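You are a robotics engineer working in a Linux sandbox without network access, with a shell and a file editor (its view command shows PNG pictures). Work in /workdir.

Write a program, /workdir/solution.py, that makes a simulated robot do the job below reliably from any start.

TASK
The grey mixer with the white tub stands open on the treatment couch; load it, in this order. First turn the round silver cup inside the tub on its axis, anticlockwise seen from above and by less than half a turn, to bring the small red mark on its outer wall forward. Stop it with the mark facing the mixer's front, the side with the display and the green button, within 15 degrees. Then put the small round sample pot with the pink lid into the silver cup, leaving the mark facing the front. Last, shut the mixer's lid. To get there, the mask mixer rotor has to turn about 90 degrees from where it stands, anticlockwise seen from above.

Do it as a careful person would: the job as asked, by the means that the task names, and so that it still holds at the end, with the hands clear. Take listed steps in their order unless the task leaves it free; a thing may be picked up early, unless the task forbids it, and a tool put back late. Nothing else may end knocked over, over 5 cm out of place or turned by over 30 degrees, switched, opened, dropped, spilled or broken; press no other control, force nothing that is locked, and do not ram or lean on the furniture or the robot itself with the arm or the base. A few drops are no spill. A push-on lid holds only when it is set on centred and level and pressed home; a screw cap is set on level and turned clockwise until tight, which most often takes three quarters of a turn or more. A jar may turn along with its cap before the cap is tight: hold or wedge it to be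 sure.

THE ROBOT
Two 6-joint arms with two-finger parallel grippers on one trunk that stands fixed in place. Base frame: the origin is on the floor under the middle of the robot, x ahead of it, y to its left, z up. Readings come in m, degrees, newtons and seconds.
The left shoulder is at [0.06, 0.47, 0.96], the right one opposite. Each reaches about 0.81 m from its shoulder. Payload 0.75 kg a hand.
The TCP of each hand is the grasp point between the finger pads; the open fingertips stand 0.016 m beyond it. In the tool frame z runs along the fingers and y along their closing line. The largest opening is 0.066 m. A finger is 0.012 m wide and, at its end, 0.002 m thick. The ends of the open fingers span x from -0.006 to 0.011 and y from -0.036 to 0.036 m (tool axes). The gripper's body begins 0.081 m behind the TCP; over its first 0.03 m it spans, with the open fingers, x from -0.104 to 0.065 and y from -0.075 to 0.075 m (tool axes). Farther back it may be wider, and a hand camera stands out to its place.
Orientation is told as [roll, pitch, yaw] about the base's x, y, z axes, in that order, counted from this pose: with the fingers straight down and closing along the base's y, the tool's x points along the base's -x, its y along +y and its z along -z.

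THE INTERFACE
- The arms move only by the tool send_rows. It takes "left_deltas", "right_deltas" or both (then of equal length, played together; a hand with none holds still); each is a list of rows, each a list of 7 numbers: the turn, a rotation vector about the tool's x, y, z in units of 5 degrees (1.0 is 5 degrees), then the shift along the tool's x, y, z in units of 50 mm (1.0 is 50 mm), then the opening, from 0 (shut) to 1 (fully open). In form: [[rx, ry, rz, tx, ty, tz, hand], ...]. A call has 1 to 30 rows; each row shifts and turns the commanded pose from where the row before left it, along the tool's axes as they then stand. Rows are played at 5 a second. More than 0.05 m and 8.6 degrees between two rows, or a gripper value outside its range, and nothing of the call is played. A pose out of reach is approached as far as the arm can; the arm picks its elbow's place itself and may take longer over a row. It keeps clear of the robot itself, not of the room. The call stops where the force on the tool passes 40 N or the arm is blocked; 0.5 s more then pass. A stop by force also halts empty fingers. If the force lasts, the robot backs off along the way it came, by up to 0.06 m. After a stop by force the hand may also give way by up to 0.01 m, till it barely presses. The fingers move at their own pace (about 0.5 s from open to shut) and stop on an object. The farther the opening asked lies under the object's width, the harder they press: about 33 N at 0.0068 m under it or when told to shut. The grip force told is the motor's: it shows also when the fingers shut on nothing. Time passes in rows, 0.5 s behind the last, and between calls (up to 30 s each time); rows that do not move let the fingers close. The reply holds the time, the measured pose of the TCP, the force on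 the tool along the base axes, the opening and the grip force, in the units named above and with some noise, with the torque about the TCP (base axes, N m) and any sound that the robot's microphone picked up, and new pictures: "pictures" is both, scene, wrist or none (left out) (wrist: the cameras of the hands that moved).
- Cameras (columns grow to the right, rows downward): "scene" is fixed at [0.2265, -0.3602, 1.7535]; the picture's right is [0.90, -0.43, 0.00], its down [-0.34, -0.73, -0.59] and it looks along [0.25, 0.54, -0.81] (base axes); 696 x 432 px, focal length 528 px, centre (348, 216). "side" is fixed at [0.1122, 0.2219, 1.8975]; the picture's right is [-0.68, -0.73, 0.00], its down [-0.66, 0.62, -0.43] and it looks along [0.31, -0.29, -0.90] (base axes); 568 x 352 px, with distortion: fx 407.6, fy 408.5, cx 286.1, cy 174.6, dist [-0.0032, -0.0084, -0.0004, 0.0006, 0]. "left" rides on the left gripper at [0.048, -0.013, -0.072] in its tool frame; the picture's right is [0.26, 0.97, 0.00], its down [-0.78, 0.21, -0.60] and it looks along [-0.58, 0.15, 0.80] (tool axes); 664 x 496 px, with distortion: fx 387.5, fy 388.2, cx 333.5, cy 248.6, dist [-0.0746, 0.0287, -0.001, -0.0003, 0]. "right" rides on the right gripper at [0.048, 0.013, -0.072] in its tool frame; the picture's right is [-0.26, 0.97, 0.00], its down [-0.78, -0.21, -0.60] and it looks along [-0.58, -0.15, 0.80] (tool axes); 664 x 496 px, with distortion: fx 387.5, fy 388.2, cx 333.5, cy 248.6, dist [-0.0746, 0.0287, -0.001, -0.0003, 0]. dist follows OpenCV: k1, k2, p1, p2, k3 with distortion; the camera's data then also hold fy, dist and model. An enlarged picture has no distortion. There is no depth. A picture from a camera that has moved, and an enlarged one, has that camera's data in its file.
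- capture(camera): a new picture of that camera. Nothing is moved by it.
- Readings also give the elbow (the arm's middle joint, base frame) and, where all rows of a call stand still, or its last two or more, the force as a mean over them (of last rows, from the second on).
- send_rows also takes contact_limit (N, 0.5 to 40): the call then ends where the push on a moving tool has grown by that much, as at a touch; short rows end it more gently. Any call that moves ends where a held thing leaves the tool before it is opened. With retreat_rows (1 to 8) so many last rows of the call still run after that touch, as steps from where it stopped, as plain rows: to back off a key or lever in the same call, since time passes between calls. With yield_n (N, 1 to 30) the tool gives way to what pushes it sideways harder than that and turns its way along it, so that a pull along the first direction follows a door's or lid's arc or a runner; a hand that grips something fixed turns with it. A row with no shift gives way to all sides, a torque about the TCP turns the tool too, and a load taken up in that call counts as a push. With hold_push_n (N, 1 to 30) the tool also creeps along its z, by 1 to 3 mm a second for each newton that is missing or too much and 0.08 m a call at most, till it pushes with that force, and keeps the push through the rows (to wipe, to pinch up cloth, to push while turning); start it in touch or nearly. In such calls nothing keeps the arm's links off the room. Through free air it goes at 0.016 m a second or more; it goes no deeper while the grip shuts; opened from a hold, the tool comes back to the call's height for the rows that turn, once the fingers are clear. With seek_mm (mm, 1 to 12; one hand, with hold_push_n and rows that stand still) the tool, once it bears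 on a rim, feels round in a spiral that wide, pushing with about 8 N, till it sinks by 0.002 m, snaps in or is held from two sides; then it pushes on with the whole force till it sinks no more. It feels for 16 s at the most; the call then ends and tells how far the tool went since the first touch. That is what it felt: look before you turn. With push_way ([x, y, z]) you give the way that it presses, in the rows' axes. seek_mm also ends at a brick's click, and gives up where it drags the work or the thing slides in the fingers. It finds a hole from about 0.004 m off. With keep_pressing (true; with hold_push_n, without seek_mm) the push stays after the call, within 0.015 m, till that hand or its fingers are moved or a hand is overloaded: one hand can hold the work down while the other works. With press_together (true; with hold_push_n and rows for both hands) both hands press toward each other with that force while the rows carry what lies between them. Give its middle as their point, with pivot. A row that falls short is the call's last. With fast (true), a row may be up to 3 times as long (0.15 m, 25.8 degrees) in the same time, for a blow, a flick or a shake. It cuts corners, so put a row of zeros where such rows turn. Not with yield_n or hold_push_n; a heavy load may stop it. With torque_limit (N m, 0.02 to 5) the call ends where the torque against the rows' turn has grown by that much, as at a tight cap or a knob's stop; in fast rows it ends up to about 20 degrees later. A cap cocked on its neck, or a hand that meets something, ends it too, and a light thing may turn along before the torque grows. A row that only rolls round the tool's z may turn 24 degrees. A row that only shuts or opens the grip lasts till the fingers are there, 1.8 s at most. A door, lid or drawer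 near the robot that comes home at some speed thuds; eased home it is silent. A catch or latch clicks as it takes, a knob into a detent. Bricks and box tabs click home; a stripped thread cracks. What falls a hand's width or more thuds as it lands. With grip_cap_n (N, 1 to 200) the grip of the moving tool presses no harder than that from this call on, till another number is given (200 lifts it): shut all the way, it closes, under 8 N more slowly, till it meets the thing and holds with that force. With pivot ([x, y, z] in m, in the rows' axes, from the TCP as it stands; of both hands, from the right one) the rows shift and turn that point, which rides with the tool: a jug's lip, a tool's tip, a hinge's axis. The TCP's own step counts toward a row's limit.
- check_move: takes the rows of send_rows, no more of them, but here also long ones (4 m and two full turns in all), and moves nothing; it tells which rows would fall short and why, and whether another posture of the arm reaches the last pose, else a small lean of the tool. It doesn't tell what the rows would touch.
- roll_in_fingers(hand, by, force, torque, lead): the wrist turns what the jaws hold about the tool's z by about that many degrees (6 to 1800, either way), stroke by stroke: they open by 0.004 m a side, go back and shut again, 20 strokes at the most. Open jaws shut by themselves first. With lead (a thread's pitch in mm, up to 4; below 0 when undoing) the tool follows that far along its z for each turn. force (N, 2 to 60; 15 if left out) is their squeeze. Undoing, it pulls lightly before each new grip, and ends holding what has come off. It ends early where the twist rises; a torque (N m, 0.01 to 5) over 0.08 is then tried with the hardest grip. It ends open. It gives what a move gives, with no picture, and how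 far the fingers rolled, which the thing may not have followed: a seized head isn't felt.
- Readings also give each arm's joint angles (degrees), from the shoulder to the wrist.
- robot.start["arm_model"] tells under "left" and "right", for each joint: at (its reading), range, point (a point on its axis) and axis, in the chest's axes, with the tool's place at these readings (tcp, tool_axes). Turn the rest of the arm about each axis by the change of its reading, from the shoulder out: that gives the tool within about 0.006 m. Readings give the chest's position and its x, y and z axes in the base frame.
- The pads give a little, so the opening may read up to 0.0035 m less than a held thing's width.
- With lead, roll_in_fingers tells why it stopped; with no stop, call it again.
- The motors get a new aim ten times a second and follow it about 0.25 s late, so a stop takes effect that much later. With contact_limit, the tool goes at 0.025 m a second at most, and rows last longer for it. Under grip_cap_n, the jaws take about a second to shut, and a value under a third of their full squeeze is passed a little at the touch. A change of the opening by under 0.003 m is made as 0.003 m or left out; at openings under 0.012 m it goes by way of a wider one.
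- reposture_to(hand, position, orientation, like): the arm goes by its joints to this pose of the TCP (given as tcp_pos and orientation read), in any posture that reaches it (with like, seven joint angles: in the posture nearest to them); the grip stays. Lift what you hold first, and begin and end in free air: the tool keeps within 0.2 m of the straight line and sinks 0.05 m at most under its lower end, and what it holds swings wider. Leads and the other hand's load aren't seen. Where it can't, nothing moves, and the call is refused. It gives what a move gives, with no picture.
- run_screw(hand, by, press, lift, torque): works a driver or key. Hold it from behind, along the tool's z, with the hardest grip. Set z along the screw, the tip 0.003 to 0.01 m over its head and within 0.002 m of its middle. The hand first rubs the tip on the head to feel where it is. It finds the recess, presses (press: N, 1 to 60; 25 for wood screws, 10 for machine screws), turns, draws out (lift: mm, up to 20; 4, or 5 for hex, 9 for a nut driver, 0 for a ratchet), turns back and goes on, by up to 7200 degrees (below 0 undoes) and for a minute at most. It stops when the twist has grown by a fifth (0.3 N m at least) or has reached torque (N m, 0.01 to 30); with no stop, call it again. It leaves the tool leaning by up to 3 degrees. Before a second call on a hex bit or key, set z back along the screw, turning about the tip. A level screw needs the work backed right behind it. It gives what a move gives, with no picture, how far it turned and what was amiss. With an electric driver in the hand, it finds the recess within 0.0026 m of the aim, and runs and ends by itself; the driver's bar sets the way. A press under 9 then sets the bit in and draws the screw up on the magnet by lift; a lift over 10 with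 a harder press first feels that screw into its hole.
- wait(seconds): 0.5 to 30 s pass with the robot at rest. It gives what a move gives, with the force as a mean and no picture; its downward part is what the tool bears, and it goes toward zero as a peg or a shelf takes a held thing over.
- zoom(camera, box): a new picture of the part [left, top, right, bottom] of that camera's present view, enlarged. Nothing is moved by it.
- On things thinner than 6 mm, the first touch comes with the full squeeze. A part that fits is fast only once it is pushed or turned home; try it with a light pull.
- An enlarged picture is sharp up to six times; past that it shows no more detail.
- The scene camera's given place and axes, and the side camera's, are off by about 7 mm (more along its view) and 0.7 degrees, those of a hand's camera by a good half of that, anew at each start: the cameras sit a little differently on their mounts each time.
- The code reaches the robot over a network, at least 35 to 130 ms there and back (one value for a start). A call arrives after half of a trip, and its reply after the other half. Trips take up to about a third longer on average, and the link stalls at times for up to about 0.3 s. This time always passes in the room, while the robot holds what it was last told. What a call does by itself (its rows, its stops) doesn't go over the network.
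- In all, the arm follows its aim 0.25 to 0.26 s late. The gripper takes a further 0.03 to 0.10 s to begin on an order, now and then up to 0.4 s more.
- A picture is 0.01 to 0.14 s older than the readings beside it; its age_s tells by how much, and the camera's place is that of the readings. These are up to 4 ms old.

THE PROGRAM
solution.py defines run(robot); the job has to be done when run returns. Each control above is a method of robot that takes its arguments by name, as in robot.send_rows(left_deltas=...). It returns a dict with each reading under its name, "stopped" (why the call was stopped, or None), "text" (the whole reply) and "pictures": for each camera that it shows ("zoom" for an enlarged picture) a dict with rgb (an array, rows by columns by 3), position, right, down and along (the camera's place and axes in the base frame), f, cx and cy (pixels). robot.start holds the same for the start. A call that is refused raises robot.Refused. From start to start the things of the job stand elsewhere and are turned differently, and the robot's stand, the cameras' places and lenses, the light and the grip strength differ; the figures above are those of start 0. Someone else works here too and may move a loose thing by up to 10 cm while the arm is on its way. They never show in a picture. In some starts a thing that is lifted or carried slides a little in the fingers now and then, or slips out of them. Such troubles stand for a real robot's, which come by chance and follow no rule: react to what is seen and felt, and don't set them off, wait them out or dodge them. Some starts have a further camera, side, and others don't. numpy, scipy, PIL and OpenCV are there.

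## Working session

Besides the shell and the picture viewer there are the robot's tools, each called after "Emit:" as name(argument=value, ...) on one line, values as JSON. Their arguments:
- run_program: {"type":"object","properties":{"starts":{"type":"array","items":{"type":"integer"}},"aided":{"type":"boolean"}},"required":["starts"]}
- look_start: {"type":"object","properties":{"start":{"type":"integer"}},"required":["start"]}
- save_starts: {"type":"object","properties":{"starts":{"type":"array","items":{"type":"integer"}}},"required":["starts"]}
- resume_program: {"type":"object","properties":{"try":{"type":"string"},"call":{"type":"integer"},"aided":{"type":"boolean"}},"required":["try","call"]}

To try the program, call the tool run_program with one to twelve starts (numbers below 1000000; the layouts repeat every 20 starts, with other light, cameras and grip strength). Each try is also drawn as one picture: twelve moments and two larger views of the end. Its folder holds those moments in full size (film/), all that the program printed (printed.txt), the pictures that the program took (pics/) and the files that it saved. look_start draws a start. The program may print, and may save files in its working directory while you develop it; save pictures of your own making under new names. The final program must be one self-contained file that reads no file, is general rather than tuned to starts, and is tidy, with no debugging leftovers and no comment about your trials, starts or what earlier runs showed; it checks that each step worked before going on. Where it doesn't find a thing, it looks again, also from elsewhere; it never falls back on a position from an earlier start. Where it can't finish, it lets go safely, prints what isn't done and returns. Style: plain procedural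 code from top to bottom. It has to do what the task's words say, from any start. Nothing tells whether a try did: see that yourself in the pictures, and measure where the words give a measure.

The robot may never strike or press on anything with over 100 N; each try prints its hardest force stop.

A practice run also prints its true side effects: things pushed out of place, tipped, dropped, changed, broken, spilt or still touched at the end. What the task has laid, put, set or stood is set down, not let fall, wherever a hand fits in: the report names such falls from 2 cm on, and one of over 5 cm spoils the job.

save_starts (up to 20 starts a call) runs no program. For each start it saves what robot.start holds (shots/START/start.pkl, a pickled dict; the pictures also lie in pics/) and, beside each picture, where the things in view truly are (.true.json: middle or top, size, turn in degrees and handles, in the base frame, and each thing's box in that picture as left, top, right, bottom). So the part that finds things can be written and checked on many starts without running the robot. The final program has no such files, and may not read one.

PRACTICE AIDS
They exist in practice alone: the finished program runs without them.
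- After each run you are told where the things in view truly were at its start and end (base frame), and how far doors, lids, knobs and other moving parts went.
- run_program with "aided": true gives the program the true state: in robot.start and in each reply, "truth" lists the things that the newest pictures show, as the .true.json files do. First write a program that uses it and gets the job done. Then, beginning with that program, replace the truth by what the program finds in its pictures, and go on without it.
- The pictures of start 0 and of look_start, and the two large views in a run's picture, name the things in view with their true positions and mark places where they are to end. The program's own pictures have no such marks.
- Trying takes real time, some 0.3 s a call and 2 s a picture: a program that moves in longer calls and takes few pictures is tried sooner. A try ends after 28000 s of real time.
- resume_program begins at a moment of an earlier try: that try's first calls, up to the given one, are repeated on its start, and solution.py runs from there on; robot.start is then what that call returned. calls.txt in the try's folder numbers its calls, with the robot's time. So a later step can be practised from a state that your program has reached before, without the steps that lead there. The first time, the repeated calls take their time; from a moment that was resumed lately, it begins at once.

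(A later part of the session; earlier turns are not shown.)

```bash
cd /workdir && wc -l src/*.py && cat build.sh && cat src/a_geo.py
```

```text
  260 src/a_geo.py
  256 src/b_see.py
  171 src/c_plan.py
  407 src/d_act.py
   95 src/z_dev.py
 1189 total
#!/bin/bash
cd /workdir
cat src/a_geo.py src/b_see.py src/c_plan.py src/d_act.py > solution.py
[ "$1" = final ] || cat src/z_dev.py >> solution.py
python -c "import ast;ast.parse(open('solution.py').read())" && wc -l solution.py
"""Load the mask mixer: turn its cup, put the sample pot in, shut the lid.

Lengths are in metres, angles in degrees, and poses are 4 x 4 matrices. The mixer's frame has
its origin on the floor under the cup's axis, x towards the hinge, y to the left and z up.
"""
from itertools import product
from types import SimpleNamespace

import cv2
import numpy as np
from numpy.linalg import inv, norm
from scipy.spatial.transform import Rotation

HANDS = ("left", "right")

# The arms. Joints: swing, lift, elbow bend, forearm roll, wrist pitch, wrist roll.
UPPER_ARM, FOREARM, WRIST_TO_TCP = 0.3058, 0.2998, 0.1997
JOINTS_LOW = np.array([-110, -55, 18, -100, 18, -170])
JOINTS_HIGH = np.array([110, 78, 158, 100, 121, 170])
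JOINTS_AT_REST = np.array([0, -5, 70, 0, 115, 0])
FINGERS_DOWN = np.diag([-1.0, 1.0, -1.0])
FLANGE_TO_TOOL = np.array([[0.0, 0, 1], [0, 1, 0], [-1, 0, 0]])
FULL_GAP = 0.066
FINGERTIP = np.array([0.003, 0, 0.016])
STAND_FRONT, STAND_TOP = 0.172, 0.835

# The mixer and the pot.
COUCH_Z = 0.74
TUB_Z, TUB_OUTER, TUB_INNER = 0.89, (0.080, 0.031), (0.0695, 0.020)
CUP_Z, CUP_FLOOR_Z, CUP_OUTER, CUP_INNER = 0.840, 0.802, 0.0415, 0.037
MARK_Z, MARK_RADIUS = 0.832, 0.0435
CONSOLE_Z, CONSOLE_HALF = 0.81, 0.074
HINGE = np.array([0.083, 0, 0.895])
LID_LENGTH, LID_UNDER, LID_OVER = 0.163, -0.003, 0.007
POT_RADIUS, POT_HEIGHT = 0.0149, 0.019

# How the job is done.
FAINT_EDGE = 0.02
MARK_FRONT, ASKED_TURN, MARK_TOLERANCE = 180, 90, 5
SLIM_GAP, PICK_GAP = 0.04, 0.056
TIP_ABOVE_FOOT = 0.007
GRIP_FORCE, LID_PRESS = 15, 15
LEANS = np.arange(-30, 51, 5)
HEADINGS = np.arange(0, 360, 10)


class Setback(Exception):
    """A look, a plan or a move did not work out."""


# ---------------------------------------------------------------- geometry

def unit(v):
    return v / norm(v, axis=-1, keepdims=True)


def wrap(angle):
    return (angle + 180) % 360 - 180


def around(reach, step):
    return np.arange(-round(reach / step), round(reach / step) + 1) * step


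def grid(*ranges):
    return np.array(list(product(*ranges)), float)


def turn(axis, angles):
    """Rotation matrices about a coordinate axis, one for each angle."""
    vectors = np.radians(np.asarray(angles, float))[..., None] * np.eye(3)["xyz".index(axis)]
    matrices = Rotation.from_rotvec(vectors.reshape(-1, 3)).as_matrix()
    return matrices.reshape(vectors.shape[:-1] + (3, 3))


def turn_vector(rotation):
    return Rotation.from_matrix(rotation).as_rotvec(degrees=True)


def turn_matrix(vector):
    return Rotation.from_rotvec(vector, degrees=True).as_matrix()


def pose(rotation, position):
    position = np.asarray(position, float)
    result = np.zeros(np.broadcast_shapes(rotation.shape[:-2], position.shape[:-1]) + (4, 4))
    result[..., :3, :3], result[..., :3, 3], result[..., 3, 3] = rotation, position, 1
    return result


def shift(x=0.0, y=0.0, z=0.0):
    return pose(np.eye(3), [x, y, z])


def apply(frame, points):
    points = np.asarray(points, float)
    if points.ndim == 1:
        return frame[..., :3, :3] @ points + frame[..., :3, 3]
    return points @ frame[..., :3, :3].swapaxes(-1, -2) + frame[..., None, :3, 3]


def placed(rotation, tool_point, position):
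    """Tool poses that bring a point of the tool to a position."""
    return pose(rotation, position - rotation @ tool_point)


def leaning(lean, towards, heading):
    """The fingers point down, the wrist leans towards one azimuth, the tool's -x heads to another."""
    return turn("z", towards) @ turn("y", lean) @ turn("z", heading - towards) @ FINGERS_DOWN


def line(start, end, step=0.03, turn_step=7.0):
    """Evenly spaced poses that follow start, up to and including end."""
    move, vector = end[:3, 3] - start[:3, 3], turn_vector(start[:3, :3].T @ end[:3, :3])
    count = int(max(1, np.ceil(norm(move) / step), np.ceil(norm(vector) / turn_step)))
    parts = np.arange(1, count + 1)[:, None] / count
    return list(pose(start[:3, :3] @ turn_matrix(parts * vector), start[:3, 3] + parts * move))


def lid_frame(angle):
    """The lid's frame in the mixer's: at the hinge, the lid lying along -x with its handle up."""
    return pose(turn("y", angle), HINGE)


# ---------------------------------------------------------------- reach and clearance

def as_true(arm, readings):
    return pose(arm.twist @ readings[..., :3, :3], readings[..., :3, 3] + arm.offset)


def as_read(arm, poses):
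    return pose(arm.twist.T @ poses[..., :3, :3], poses[..., :3, 3] - arm.offset)


def where(arm):
    """The tool's pose: the last reading, corrected by what the hand's camera has shown."""
    return as_true(arm, arm.read)


def joints_for(arm, poses):
    poses = as_read(arm, poses)
    x, y, z = np.moveaxis(apply(poses, [0, 0, -WRIST_TO_TCP]) - arm.shoulder, -1, 0)
    cosine = (x * x + y * y + z * z - UPPER_ARM ** 2 - FOREARM ** 2) / (2 * UPPER_ARM * FOREARM)
    bend = np.arccos(np.clip(cosine, -1, 1))
    lift = np.arctan2(np.hypot(x, y), z) - np.arctan2(FOREARM * np.sin(bend),
                                                      UPPER_ARM + FOREARM * np.cos(bend))
    swing = np.arctan2(y, x)
    forearm = turn("z", np.degrees(swing)) @ turn("y", np.degrees(lift + bend) - 90)
    wrist = forearm.swapaxes(-1, -2) @ poses[..., :3, :3] @ FLANGE_TO_TOOL.T
    return np.degrees(np.stack([swing, lift, bend,
                                np.arctan2(wrist[..., 1, 0], -wrist[..., 2, 0]),
                                np.arccos(np.clip(wrist[..., 0, 0], -1, 1)),
                                np.arctan2(wrist[..., 0, 1], wrist[..., 0, 2])], -1))


def links_for(arm, joints):
    """The elbow's place, the wrist's place and the tool's pose."""
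    swing, lift, bend, roll, pitch, twist = np.moveaxis(joints, -1, 0)
    elbow = arm.shoulder + UPPER_ARM * (turn("z", swing) @ turn("y", lift))[..., 2]
    forearm = turn("z", swing) @ turn("y", lift + bend - 90)
    wrist = elbow + FOREARM * forearm[..., 0]
    tool = forearm @ turn("x", roll) @ turn("y", pitch) @ turn("x", twist) @ FLANGE_TO_TOOL
    return elbow, wrist, as_true(arm, pose(tool, wrist + WRIST_TO_TCP * tool[..., 2]))


def within_limits(joints):
    return ((joints >= JOINTS_LOW) & (joints <= JOINTS_HIGH)).all(-1)


def finger_points(gap):
    """Points along the four long edges of each finger, in the tool frame."""
    z = np.linspace(0.016, -0.072, 15)
    knots = [-0.072, -0.056, -0.031, 0.016]
    x_edges = (np.interp(z, knots, [-0.020, -0.028, -0.018, -0.002]),
               np.interp(z, knots, [0.020, 0.028, 0.020, 0.009]))
    y_edges = (np.zeros(len(z)), np.interp(z, knots, [0.0255, 0.0255, 0.022, 0.003]))
    return np.array([np.concatenate([np.c_[x, side * (gap / 2 + y), z]
                                     for x in x_edges for y in y_edges]) for side in (-1, 1)])


def box_edges(low, high):
    """Points along the edges of a box."""
    points = grid(*[np.linspace(a, b, int((b - a) / 0.012) + 2) for a, b in zip(low, high)])
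    return points[(np.isclose(points, low) | np.isclose(points, high)).sum(1) >= 2]


GRIPPER_BODY = np.concatenate([
    box_edges((-0.020, -0.076, -0.100), (0.020, 0.076, -0.078)),    # finger rail
    box_edges((0.044, -0.026, -0.094), (0.066, 0.026, -0.071)),     # hand camera
    box_edges((-0.107, -0.023, -0.145), (-0.058, 0.023, -0.106)),   # housing opposite the camera
    box_edges((-0.036, -0.026, -0.170), (0.026, 0.026, -0.110))])   # motor


def beyond(a, b):
    """Signed distance from a corner, given the signed distances from its two faces."""
    return np.hypot(np.maximum(a, 0), np.maximum(b, 0)) + np.minimum(np.maximum(a, b), 0)


def square_distance(x, y, half, radius):
    return beyond(abs(x) - half + radius, abs(y) - half + radius) - radius


def box_distance(points, low, high):
    outside = np.maximum(np.array(low) - points, points - np.array(high))
    return beyond(beyond(outside[..., 0], outside[..., 1]), outside[..., 2])


def mixer_distance(points, lid):
    """Distance of points in the mixer's frame from its tub, console and lid."""
    x, y, z = np.moveaxis(points, -1, 0)
    outer = square_distance(x, y, *TUB_OUTER)
    x_lid, y_lid, z_lid = np.moveaxis(apply(inv(lid_frame(lid)), points), -1, 0)
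    return np.minimum.reduce([
        beyond(np.maximum(outer, -square_distance(x, y, *TUB_INNER)), z - TUB_Z),
        beyond(outer, z - 0.785),
        box_distance(points, (-0.114, -CONSOLE_HALF, 0), (-0.07, CONSOLE_HALF, CONSOLE_Z)),
        beyond(square_distance(x_lid + LID_LENGTH - 0.079, y_lid, 0.079, 0.03),
               np.maximum(LID_UNDER - z_lid, z_lid - LID_OVER))])


def clearance(job, hand, poses, gap, lid=None):
    """How far the gripper and forearm stay from the mixer and the stand, at each tool pose.

    With a gap of None the fingers are left out.
    """
    arm, lid = job.arms[hand], job.lid if lid is None else lid
    shell = GRIPPER_BODY if gap is None else np.concatenate([GRIPPER_BODY, *finger_points(gap)])
    elbow, wrist, _ = links_for(arm, joints_for(arm, poses))
    links = wrist[:, None] + np.linspace(0, 1, 10)[:, None] * (elbow - wrist)[:, None]
    points = np.concatenate([apply(poses, shell), links], 1)
    local = apply(inv(job.mixer), points)
    distance = np.minimum.reduce([
        mixer_distance(local, lid),
        box_distance(apply(inv(lid_frame(lid)), local), (-0.145, -0.044, 0), (-0.132, 0.044, 0.041)),
        box_distance(local, (-0.136, -CONSOLE_HALF, 0), (-0.11, CONSOLE_HALF, 0.795)),   # keys
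        box_distance(local, (0.07, -0.075, 0), (0.16, -0.01, 0.79)),                     # plug
        beyond(points[..., 0] - STAND_FRONT, points[..., 2] - STAND_TOP),
        beyond(norm(points[..., :2] - arm.shoulder[:2], axis=-1) - 0.07, points[..., 2] - 1.0)])
    distance[:, len(shell):] -= 0.04
    return distance.min(1)


def path_costs(job, hand, paths, gap, least=0.004, ample=0.02):
    """A cost for each row of tool poses: infinite if out of reach or too near to anything."""
    joints = joints_for(job.arms[hand], paths)
    usable = within_limits(joints).all(1) & (abs(np.diff(joints, axis=1)) < 90).all((1, 2))
    costs = np.full(len(paths), np.inf)
    if usable.any():
        room = clearance(job, hand, paths[usable].reshape(-1, 4, 4), gap)
        room = room.reshape(-1, paths.shape[1]).min(1)
        stretch = np.maximum(0, 48 - joints[usable][..., 2].min(1)) / 11
        tightness = np.maximum(0, ample - room) / (ample - least)
        costs[usable] = np.where(room >= least, 4 * tightness ** 2 + stretch ** 2, np.inf)
    return costs


def with_approach(poses, distances):
    """Each pose, and the same pose drawn back along the fingers."""
    return np.stack([poses @ shift(z=-distance) for distance in distances], -3)
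```

```bash
cd /workdir && cat src/b_see.py
```

```text
# ---------------------------------------------------------------- outlines of things
# An outline is a list of short pieces, each given by two points, as seen from a given eye.

def pieces(points):
    return np.stack([points, points + 0.001 * unit(np.gradient(points, axis=0))], 1)


def straight(start, end, count):
    return pieces(np.linspace(start, end, 2 * count + 1)[1::2])


def ring(z, half, radius, count):
    """A level square with round corners, anticlockwise. It is a circle if half equals radius."""
    angles = np.radians(np.repeat([0, 90, 180, 270], 16) + np.tile(np.linspace(0, 90, 16), 4))
    corners = np.repeat([[1, 1], [-1, 1], [-1, -1], [1, -1]], 16, 0) * (half - radius)
    path = corners + radius * np.c_[np.cos(angles), np.sin(angles)]
    path = np.r_[path, path[:1]]
    way = np.r_[0, np.cumsum(norm(np.diff(path, axis=0), axis=1))]
    stops = (np.arange(count)[:, None] + 0.5) * way[-1] / count + [0, 0.001]
    return np.stack([np.interp(stops, way, path[:, 0]), np.interp(stops, way, path[:, 1]),
                     np.full(stops.shape, z)], -1)


def facing(edges, eye):
    """Which pieces of a ring turn their outer side to the eye."""
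    outward = np.cross(edges[:, 1] - edges[:, 0], [0, 0, 1])
    return (outward * (eye - edges[:, 0])).sum(1) > 0


def near_side(edges, eye):
    return edges[facing(edges, eye)]


def far_side(edges, eye):
    return edges[~facing(edges, eye)]


def sight_crossing(points, eye, z):
    """Where the lines of sight to some points pass a given height."""
    return points + (eye - points) * ((z - points[:, 2]) / (eye[2] - points[:, 2]))[:, None]


def seen_in_tub(points, eye):
    x, y, _ = sight_crossing(points, eye, TUB_Z).T
    return (square_distance(x, y, *TUB_INNER) < -0.002) | (eye[2] < TUB_Z)


def mixer_outline(eye, lid):
    outer, inner = ring(TUB_Z - 0.0012, *TUB_OUTER, 64), ring(TUB_Z, *TUB_INNER, 56)
    cup = np.r_[ring(CUP_Z, CUP_OUTER, CUP_OUTER, 40), ring(CUP_Z, CUP_INNER, CUP_INNER, 40)]
    foot = near_side(ring(0.747, *TUB_OUTER, 40), eye)
    parts = [far_side(outer, eye), foot[foot[:, 0, 0] > -0.06]]
    if lid > 20:
        parts += [near_side(inner, eye), cup[seen_in_tub(cup[:, 0], eye)]]
    if eye[0] < -0.1 or abs(eye[1]) > 0.3:
        for side in (-CONSOLE_HALF, CONSOLE_HALF):
            if eye[0] < -0.1 or side * eye[1] > 0:
                parts += [straight([-0.085, side, CONSOLE_Z], [-0.113, side, CONSOLE_Z], 3),
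                          straight([-0.113, side, CONSOLE_Z], [-0.134, side, 0.758], 4)]
    if eye[0] < -0.1:
        corners = np.array([[-0.1273, 0, 0.7747], [-0.1273, 0.0634, 0.7747],
                            [-0.1172, 0.0634, 0.7997], [-0.1172, 0, 0.7997]])
        parts += [straight(corners[k - 1], corners[k], 3 + 3 * (k % 2)) for k in range(4)]
        parts.append(straight([-0.134, -0.07, 0.758], [-0.134, 0.07, 0.758], 10))
    body = np.concatenate(parts)

    middle = lid_frame(lid) @ shift(x=0.079 - LID_LENGTH)
    eye, points = apply(inv(middle), eye), apply(inv(middle), body[:, 0])
    x, y, _ = sight_crossing(points, eye, 0).T
    hidden = (points[:, 2] * eye[2] < 0) & (square_distance(x, y, 0.079, 0.03) < 0.004)
    near, far = (LID_OVER, LID_UNDER) if eye[2] < 0 else (LID_UNDER, LID_OVER)
    rim = np.r_[near_side(ring(near, 0.079, 0.03, 56), eye), far_side(ring(far, 0.079, 0.03, 56), eye)]
    return np.r_[body[~hidden], apply(middle, rim)]


def pot_outline(eye):
    """The pot standing at the origin: its top, the lower edge of its lid, and its foot."""
    top, seam, foot = (ring(z, POT_RADIUS, POT_RADIUS, count)
                       for z, count in ((POT_HEIGHT, 32), (0.0116, 24), (0.0015, 24)))
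    return np.r_[top, near_side(seam, eye), near_side(foot, eye)]


def finger_outline(gap):
    """The ends of both fingers, in the tool frame."""
    outer, inner = np.array([0.0084, 0.0028, 0.016]), np.array([-0.0013, 0.0002, 0.016])
    up_outer, up_inner = np.array([0.203, 0.426, -1]), np.array([-0.356, 0.096, -1])
    finger = np.r_[straight(inner + [0.001, 0, 0], inner + [0.0087, 0, 0], 6),
                   straight(outer + 0.001 * up_outer, outer + 0.022 * up_outer, 12),
                   straight(inner + 0.002 * up_inner, inner + 0.030 * up_inner, 12)] + [0, gap / 2, 0]
    return np.r_[finger, finger * [1, -1, 1]]


# ---------------------------------------------------------------- finding outlines in pictures

def blur(image, sigma):
    return cv2.GaussianBlur(image, (0, 0), sigma)


def camera_pose(picture):
    axes = np.c_[picture["right"], picture["down"], picture["along"]]
    return pose(Rotation.from_matrix(axes).as_matrix(), picture["position"])


def view_of(picture, camera):
    """A picture without distortion, with the strength of its edges in twelve directions."""
    rgb, f, centre = picture["rgb"], picture["f"], np.array([picture["cx"], picture["cy"]])
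    if "dist" in picture:
        lens, ideal = (np.array([[f, 0, centre[0]], [0, fy, centre[1]], [0, 0, 1]])
                       for fy in (picture["fy"], f))
        rgb = cv2.undistort(rgb, lens, np.array(picture["dist"]), None, ideal)
    tone = blur(np.sqrt(rgb.astype(np.float32) / 255), 0.8)
    slope = (cv2.Sobel(tone, cv2.CV_32F, 1, 0) + 1j * cv2.Sobel(tone, cv2.CV_32F, 0, 1)) / 4
    tensor = (slope ** 2).sum(2)
    tensor = blur(tensor.real.copy(), 1.2) + 1j * blur(tensor.imag.copy(), 1.2)
    strengths = [np.sqrt(np.maximum(0, (tensor * np.exp(-1j * np.pi * k / 6)).real)) for k in range(12)]
    maps = np.array([blur(cv2.dilate(each / (each + FAINT_EDGE), np.ones((3, 3))), 1.5)
                     for each in strengths], np.float32)
    free = np.pad(np.ones(np.array(rgb.shape[:2]) - 8, np.uint8), 4)
    return SimpleNamespace(tone=tone, maps=maps - maps.mean(0), free=free, f=f, centre=centre,
                           camera=camera)


def project(view, points):
    """The pixels of points given in the camera's frame. Points behind it fall far outside."""
    return view.centre + view.f * points[..., :2] / np.maximum(points[..., 2:], 1e-6)


def pixels_of(view, points):
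    return project(view, apply(inv(view.camera), points))


def cells_of(view, pixels):
    height, width = view.free.shape
    cells = np.clip(pixels + 0.5, 0, [width - 1, height - 1]).astype(int)
    return cells[..., 1], cells[..., 0]


def tones_at(view, pixels):
    x, y = np.moveaxis(np.clip(pixels, -9, 9999).astype(np.float32), -1, 0)
    return cv2.remap(view.tone, x.copy(), y.copy(), cv2.INTER_LINEAR, borderMode=cv2.BORDER_REPLICATE)


def cover(view, points):
    """Leave out the part of a view that a thing, given by points on it, stands in front of."""
    points = apply(inv(view.camera), points)
    hull = cv2.convexHull(project(view, points[points[:, 2] > 0.01]).astype(np.int32))
    cv2.fillConvexPoly(view.free, hull, 0)
    cv2.polylines(view.free, [hull], True, 0, 10)


def traced(view, edges, poses):
    """The pixels of an outline at each of its poses, and the direction across it there."""
    starts, ends = (project(view, apply(inv(view.camera) @ poses, edges[:, k])) for k in (0, 1))
    return starts, (ends - starts)[..., ::-1] * [-1, 1]


def edge_offsets(view, pixels, across, reach):
    """How far across each piece the picture's nearest edge lies, and how clear that edge is."""
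    steps = np.arange(-reach - 1, reach + 2)
    probes = pixels[:, None] + across[:, None] * steps[:, None]
    along = across[:, None, ::-1] * [-2, 2]
    tones = sum(tones_at(view, probes + k * along) for k in (-1, 0, 1)) / 3
    slopes = norm(tones[:, 2:] - tones[:, :-2], axis=2)
    before, here, after = slopes[:, :-2], slopes[:, 1:-1], slopes[:, 2:]
    peaks = (here >= before) & (here > after)
    merit = peaks * np.minimum(here, 4 * FAINT_EDGE) * np.exp(-(steps[2:-2] / reach) ** 2 * 1.4)
    best = np.arange(len(pixels)), merit.argmax(1)
    fine = (before - after)[best] / np.minimum(before - 2 * here + after, -1e-9)[best] / 2
    clearness = peaks[best] * np.minimum(here[best] / (2 * FAINT_EDGE), 1)
    return steps[2:-2][best[1]] + np.clip(fine, -0.5, 0.5), clearness


def locate(view, outline, guess, trials, sway):
    """Fit an outline to a view, beginning with the best of some trial changes to a guessed pose.

    A trial is a turn about z and a shift. Sway tells how far off the guess may be: in tilt, in
    turn, sideways and in height. The fit holds the pose, the number of pieces that lie on an edge,
    and their share of the pieces in sight.
    """
    edges = outline(apply(inv(guess), view.camera[:3, 3]))
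    pivot = edges.mean((0, 1))
    sway = np.array(sway)[[0, 0, 1, 2, 2, 3]]

    def poses(changes):
        return guess @ placed(turn_matrix(changes[..., :3]), pivot, pivot + changes[..., 3:])

    trials = np.pad(trials, ((0, 0), (2, 0)))
    scores = []
    for batch in np.array_split(trials, len(trials) // 1000 + 1):
        pixels, across = traced(view, edges[::1 + len(edges) // 130], poses(batch))
        ways = np.rint(np.arctan2(across[..., 1], across[..., 0]) * 12 / np.pi).astype(int) % 12
        cells = cells_of(view, pixels)
        scores += list((view.maps[(ways, *cells)] * view.free[cells]).sum(1))
    change = trials[np.argmax(scores)]

    for reach in (9, 7, 5, 4, 3, 3):
        pixels, across = traced(view, edges, poses(change + 1e-4 * np.eye(7, 6, -1) * sway))
        across, in_sight = unit(across[0] + 1e-12), view.free[cells_of(view, pixels[0])]
        offsets, clearness = edge_offsets(view, pixels[0], across, reach)
        slopes = ((pixels[1:] - pixels[0]) * across).sum(2) / 1e-4
        step = np.zeros(6)
        for _ in range(8):
            misses = offsets - step @ slopes
            weighted = slopes * in_sight * clearness ** 2 / (1 + (5 * misses / reach) ** 2)
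            step = np.linalg.solve(weighted @ slopes.T + np.eye(6), weighted @ offsets - change / sway)
        change = change + step * sway
    count = (in_sight * clearness * np.exp(-(misses / 1.2) ** 2)).sum()
    return SimpleNamespace(pose=poses(change), count=count, share=count / max(in_sight.sum(), 1))


def merit(fit):
    return fit.count * fit.share


def has_pink_lid(view, fit):
    top = grid(around(0.008, 0.004), around(0.008, 0.004), [POT_HEIGHT])
    colours = tones_at(view, pixels_of(view, apply(fit.pose, top))[None])[0] ** 2
    red, green, blue = np.median(colours, 0)
    even = np.median(abs(colours[:, 0] - red)) < 0.1 * red
    return even and red > 0.15 and 0.25 * red < green < 0.85 * red and blue > 0.9 * green


def pot_in(view, middle, reach):
    """The best match of the pot within reach of a point on the surface it stands on, or None."""
    fits = []
    for x, y in grid(*[around(reach - 0.04, 0.08)] * 2):
        guess = shift(*(middle + [x, y, 0]))
        if (abs(pixels_of(view, guess[:3, 3]) - view.centre) < 1.3 * view.centre).all():
            steps = around(0.04, 3 * norm(view.camera[:3, 3] - guess[:3, 3]) / view.f)
            fits.append(locate(view, pot_outline, guess, grid([0], steps, steps, around(0.006, 0.006)),
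                               (0.01, 0.01, 0.2, 0.005)))
    fits = [fit for fit in fits if fit.share > 0.45 and fit.count > 18 and has_pink_lid(view, fit)]
    return max(fits, key=merit).pose[:3, 3] if fits else None


def mark_in(view, mixer):
    """The azimuth of the red mark in the mixer's frame, or None."""
    eye, azimuths = apply(inv(mixer), view.camera[:3, 3]), np.arange(360)
    spokes = turn("z", azimuths)[..., 0]
    points = spokes[:, None] * (MARK_RADIUS + around(0.002, 0.0005))[:, None] + [0, 0, MARK_Z]
    pixels = pixels_of(view, apply(mixer, points))
    red, green, blue = np.moveaxis(tones_at(view, pixels) ** 2, -1, 0)
    redness = np.sort((red - np.maximum(green, blue)) / (red + 0.05), 1)[:, -4:].mean(1)
    outermost = points[:, -1]
    in_sight = (seen_in_tub(outermost, eye) & (view.free[cells_of(view, pixels[:, -1])] > 0)
                & (norm(sight_crossing(outermost, eye, CUP_Z)[:, :2], axis=1) > CUP_OUTER + 0.002))
    if in_sight.sum() < 30:
        return None
    excess = np.where(in_sight, redness - np.median(redness[in_sight]), 0)
    smooth = np.mean([np.roll(excess, k) for k in range(-4, 5)], 0)
    nearby = smooth.argmax() + np.arange(-16, 17)
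    if smooth.max() < 0.15 or not in_sight[nearby[6:-6] % 360].all():
        return None
    return nearby[excess[nearby % 360] > smooth.max() / 2].mean() % 360
```

```bash
cd /workdir && cat src/c_plan.py
```

```text
# ---------------------------------------------------------------- planning

def plan_view(job, hand, eye, target):
    """A tool pose whose camera looks at target from as near to eye as the arm can get."""
    arm = job.arms[hand]
    eye, target = apply(job.mixer, eye), apply(job.mixer, target)
    pulls, headings = grid(np.arange(0, 0.31, 0.03), np.arange(0, 360, 15)).T
    eyes = eye + pulls[:, None] * unit((arm.shoulder - eye) * [1, 1, 0])
    along = unit(target - eyes)
    right = unit(np.cross(turn("z", headings)[..., 0], along))
    cameras = pose(np.stack([right, np.cross(along, right), along], -1) @ turn("x", -8), eyes)
    poses = cameras @ inv(arm.mount)
    way = abs(joints_for(arm, poses) - joints_for(arm, where(arm))).sum(1)
    costs = path_costs(job, hand, poses[:, None], FULL_GAP, 0.03, 0.05) + 100 * pulls + way / 200
    if not np.isfinite(costs.min()):
        raise Setback("no place to look from")
    return poses[costs.argmin()]


def swung(job, tool, angles):
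    """A tool pose carried round the cup's axis."""
    return job.mixer @ pose(turn("z", angles), [0, 0, 0]) @ inv(job.mixer) @ tool


def plan_stroke(job, hand, angle):
    """The first pose of a swing with the fingertips just inside the cup, in up to four strokes."""
    leans, towards, headings = np.r_[grid([0], [0], np.arange(0, 360, 10)),
                                     grid([4, 8, 12, 16, 20], np.arange(75, 286, 15),
                                          np.arange(0, 360, 10))].T
    rotations = leaning(leans, towards, headings)
    depths = np.maximum(0.012, 0.007 + 0.032 * abs(rotations[:, 2, 1]))
    middles = job.mixer @ placed(rotations, FINGERTIP, np.outer(CUP_Z - depths, [0, 0, 1]))
    plans = []
    for count in range(int(abs(angle) // 65) + 1, 5):
        stroke = angle / count
        swings = [swung(job, middles, part * stroke) for part in (-0.5, -0.17, 0.17, 0.5)]
        paths = np.stack([swings[0] @ shift(z=-0.09), *swings, swings[-1] @ shift(z=-0.09)], 1)
        costs = path_costs(job, hand, paths, 0.06, 0.001, 0.012) + (leans / 12) ** 2 + count / 2
        plans.append(SimpleNamespace(cost=costs.min(), hand=hand, first=swings[0][costs.argmin()],
                                     stroke=stroke, count=count))
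        if costs.min() < count / 2 + 1.5:
            break
    return min(plans, key=lambda plan: plan.cost)


def holds(job, foot):
    """Tool poses, by lean and heading, that hold the pot where it stands on foot."""
    leans, headings = grid(LEANS, HEADINGS).T
    rotations = job.mixer[:3, :3] @ leaning(leans, headings, headings)
    raised = TIP_ABOVE_FOOT + 0.005 * abs(np.sin(np.radians(leans)))
    poses = placed(rotations, FINGERTIP - [0, 0, 0.005], foot + np.outer(raised + 0.005, [0, 0, 1]))
    return poses.reshape(len(LEANS), len(HEADINGS), 4, 4)


def best_by_lean(job, hand, poses, gap, distances):
    """For each lean, the lowest cost of any heading, and that pose."""
    paths = with_approach(poses.reshape(-1, 4, 4), distances)
    costs = path_costs(job, hand, paths, gap).reshape(poses.shape[:2]) + (LEANS[:, None] / 20) ** 2
    return costs.min(1), poses[np.arange(len(LEANS)), costs.argmin(1)]


def couch_holds(job, hand, foot):
    return best_by_lean(job, hand, holds(job, foot), PICK_GAP, (0, 0.045, 0.09))


def cup_holds(job, hand):
    """Like couch_holds, with the fingers passing through the middle of the cup's mouth."""
    options = []
    for hover in (0, 0.003, 0.006, 0.01):
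        poses = holds(job, apply(job.mixer, [0, 0, CUP_FLOOR_Z + hover]))
        tips = apply(poses, FINGERTIP * [0.5, 0, 1])
        mouth = tips + poses[..., :3, 2] * ((CUP_Z - tips[..., 2]) / poses[..., 2, 2])[..., None]
        poses[..., :2, 3] += job.mixer[:2, 3] - mouth[..., :2]
        costs, poses = best_by_lean(job, hand, poses, SLIM_GAP, (0, 0.06, 0.12))
        options.append((np.where(abs(LEANS) <= 30, costs + hover / 0.003, np.inf), poses))
    costs, poses = (np.array(part) for part in zip(*options))
    return costs.min(0), poses[costs.argmin(0), np.arange(len(LEANS))]


def pair_up(hand, take, put):
    """The best way to take the pot and put it down again with nearly the same lean."""
    tilt = abs(LEANS[:, None] - LEANS)
    costs = np.where(tilt <= 10, take[0][:, None] + put[0] + (tilt / 6) ** 2, np.inf)
    i, j = np.unravel_index(costs.argmin(), costs.shape)
    return SimpleNamespace(cost=costs[i, j], hand=hand, take=take[1][i], put=put[1][j], spot=None)


def plan_carry(job, foot):
    """Carry the pot straight into the cup, or to a spot by the mixer from where that is easy."""
    takes = {hand: couch_holds(job, hand, foot) for hand in HANDS}
    into_cup = {hand: cup_holds(job, hand) for hand in HANDS}
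    plans = [pair_up(hand, takes[hand], into_cup[hand]) for hand in HANDS]
    side = np.sign(apply(inv(job.mixer), foot)[1])
    if min(plan.cost for plan in plans) > 6:
        for x, y in grid([-0.11, -0.09, -0.06], [0.125, 0.14, 0.16, 0.19]):
            spot = apply(job.mixer, [x, side * y, COUCH_Z])
            if norm(spot - foot) < 0.03:
                continue
            there = {hand: couch_holds(job, hand, spot) for hand in HANDS}
            onward = min(pair_up(hand, there[hand], into_cup[hand]).cost for hand in HANDS)
            for hand in HANDS:
                plan = pair_up(hand, takes[hand], there[hand])
                plan.cost, plan.spot = 4 + onward + plan.cost / 2 - 10 * x, spot
                plans.append(plan)
    best = min(plans, key=lambda plan: plan.cost)
    if not np.isfinite(best.cost):
        raise Setback("no way to carry the pot from where it lies")
    return best


def plan_push(job, hand):
    """The cost and the tool poses that bring the shut fingers behind the lid and push it home."""
    side = 1 if hand == "left" else -1
    angles = np.r_[job.lid, job.lid, np.linspace(job.lid, 0, 9)]
    part = np.r_[0, 0, np.linspace(0, 1, 9)]
    on_lid = np.c_[np.full(11, -0.122), np.full(11, side * 0.056), LID_OVER + 0.008 * (1 - part)]
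    on_lid[:2] += [[0, side * 0.07, 0.025], [0, 0, 0.025]]
    tips = apply(job.mixer, apply(lid_frame(angles), on_lid[:, None])[:, 0])
    first, last, behind, heading = grid([45, 55, 65, 75], [20, 30, 45], [-10, 0, 15, 30],
                                        np.arange(0, 360, 30)).T[..., None]
    towards = side * (90 - behind * (1 - part))
    rotations = leaning(first + (last - first) * part, towards, towards + heading)
    paths = placed(job.mixer[:3, :3] @ rotations, FINGERTIP, tips)
    joints = joints_for(job.arms[hand], paths)
    usable = within_limits(joints).all(1) & (abs(np.diff(joints, axis=1)) < 30).all((1, 2))
    if not usable.any():
        return np.inf, None
    room = np.min([clearance(job, hand, paths[usable, k], None, angle)
                   for k, angle in enumerate(angles)], 0)
    costs = ((np.maximum(0, 0.035 - room) / 0.01) ** 2
             + (np.maximum(0, 50 - joints[usable][..., 2].min(1)) / 15) ** 2
             + (last[usable, 0] / 30) ** 2 + ((behind[usable, 0] - 15) / 20) ** 2
             + abs(joints[usable][..., [3, 5]]).max(1).sum(1) / 200)
    costs[room < 0.012] = np.inf
    return costs.min(), paths[usable][costs.argmin()]



def plan_route(job, hand, goal):
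    """Tool poses that lead to a goal well clear of everything, rising and drawing in if need be."""
    arm = job.arms[hand]
    ends = np.array([where(arm), goal])
    end_room = clearance(job, hand, ends, arm.gap)

    def leg(first, last):
        count = int(abs(last - first).max() // 2) + 2
        return np.linspace(first, last, count)

    def is_clear(joints):
        poses = links_for(arm, joints[::2])[2]
        from_ends = norm(poses[:, None, :3, 3] - ends[:, :3, 3], axis=2)
        needed = np.minimum(0.03, (end_room - 0.004 + 0.15 * from_ends).min(1))
        lowest = np.minimum(0.85, (ends[:, 2, 3] - 0.004 + 0.3 * from_ends).min(1))
        return (clearance(job, hand, poses, arm.gap) > needed).all() and (poses[:, 2, 3] > lowest).all()

    def exits(end):
        found = []
        for rise, drawn_in in grid([0, 0.04, 0.08, 0.12, 0.18], [0, 0.25, 0.5, 0.75, 1]):
            climb = joints_for(arm, np.array([end, *line(end, shift(z=rise) @ end, 0.01)]))
            top = climb[-1] + drawn_in * (JOINTS_AT_REST - climb[-1]) * [0, 1, 1, 1, 1, 0]
            joints = np.r_[climb, leg(climb[-1], top)]
            if (rise == 0 or within_limits(climb[2:]).all()) and is_clear(joints):
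                found.append((rise + 0.4 * drawn_in, joints))
        return found

    for out, back in sorted(product(*map(exits, ends)), key=lambda pair: pair[0][0] + pair[1][0]):
        across = leg(out[1][-1], back[1][-1])
        if is_clear(across):
            return links_for(arm, np.r_[out[1], across, back[1][::-1]])[2]
    raise Setback(f"no clear way for the {hand} hand")
```

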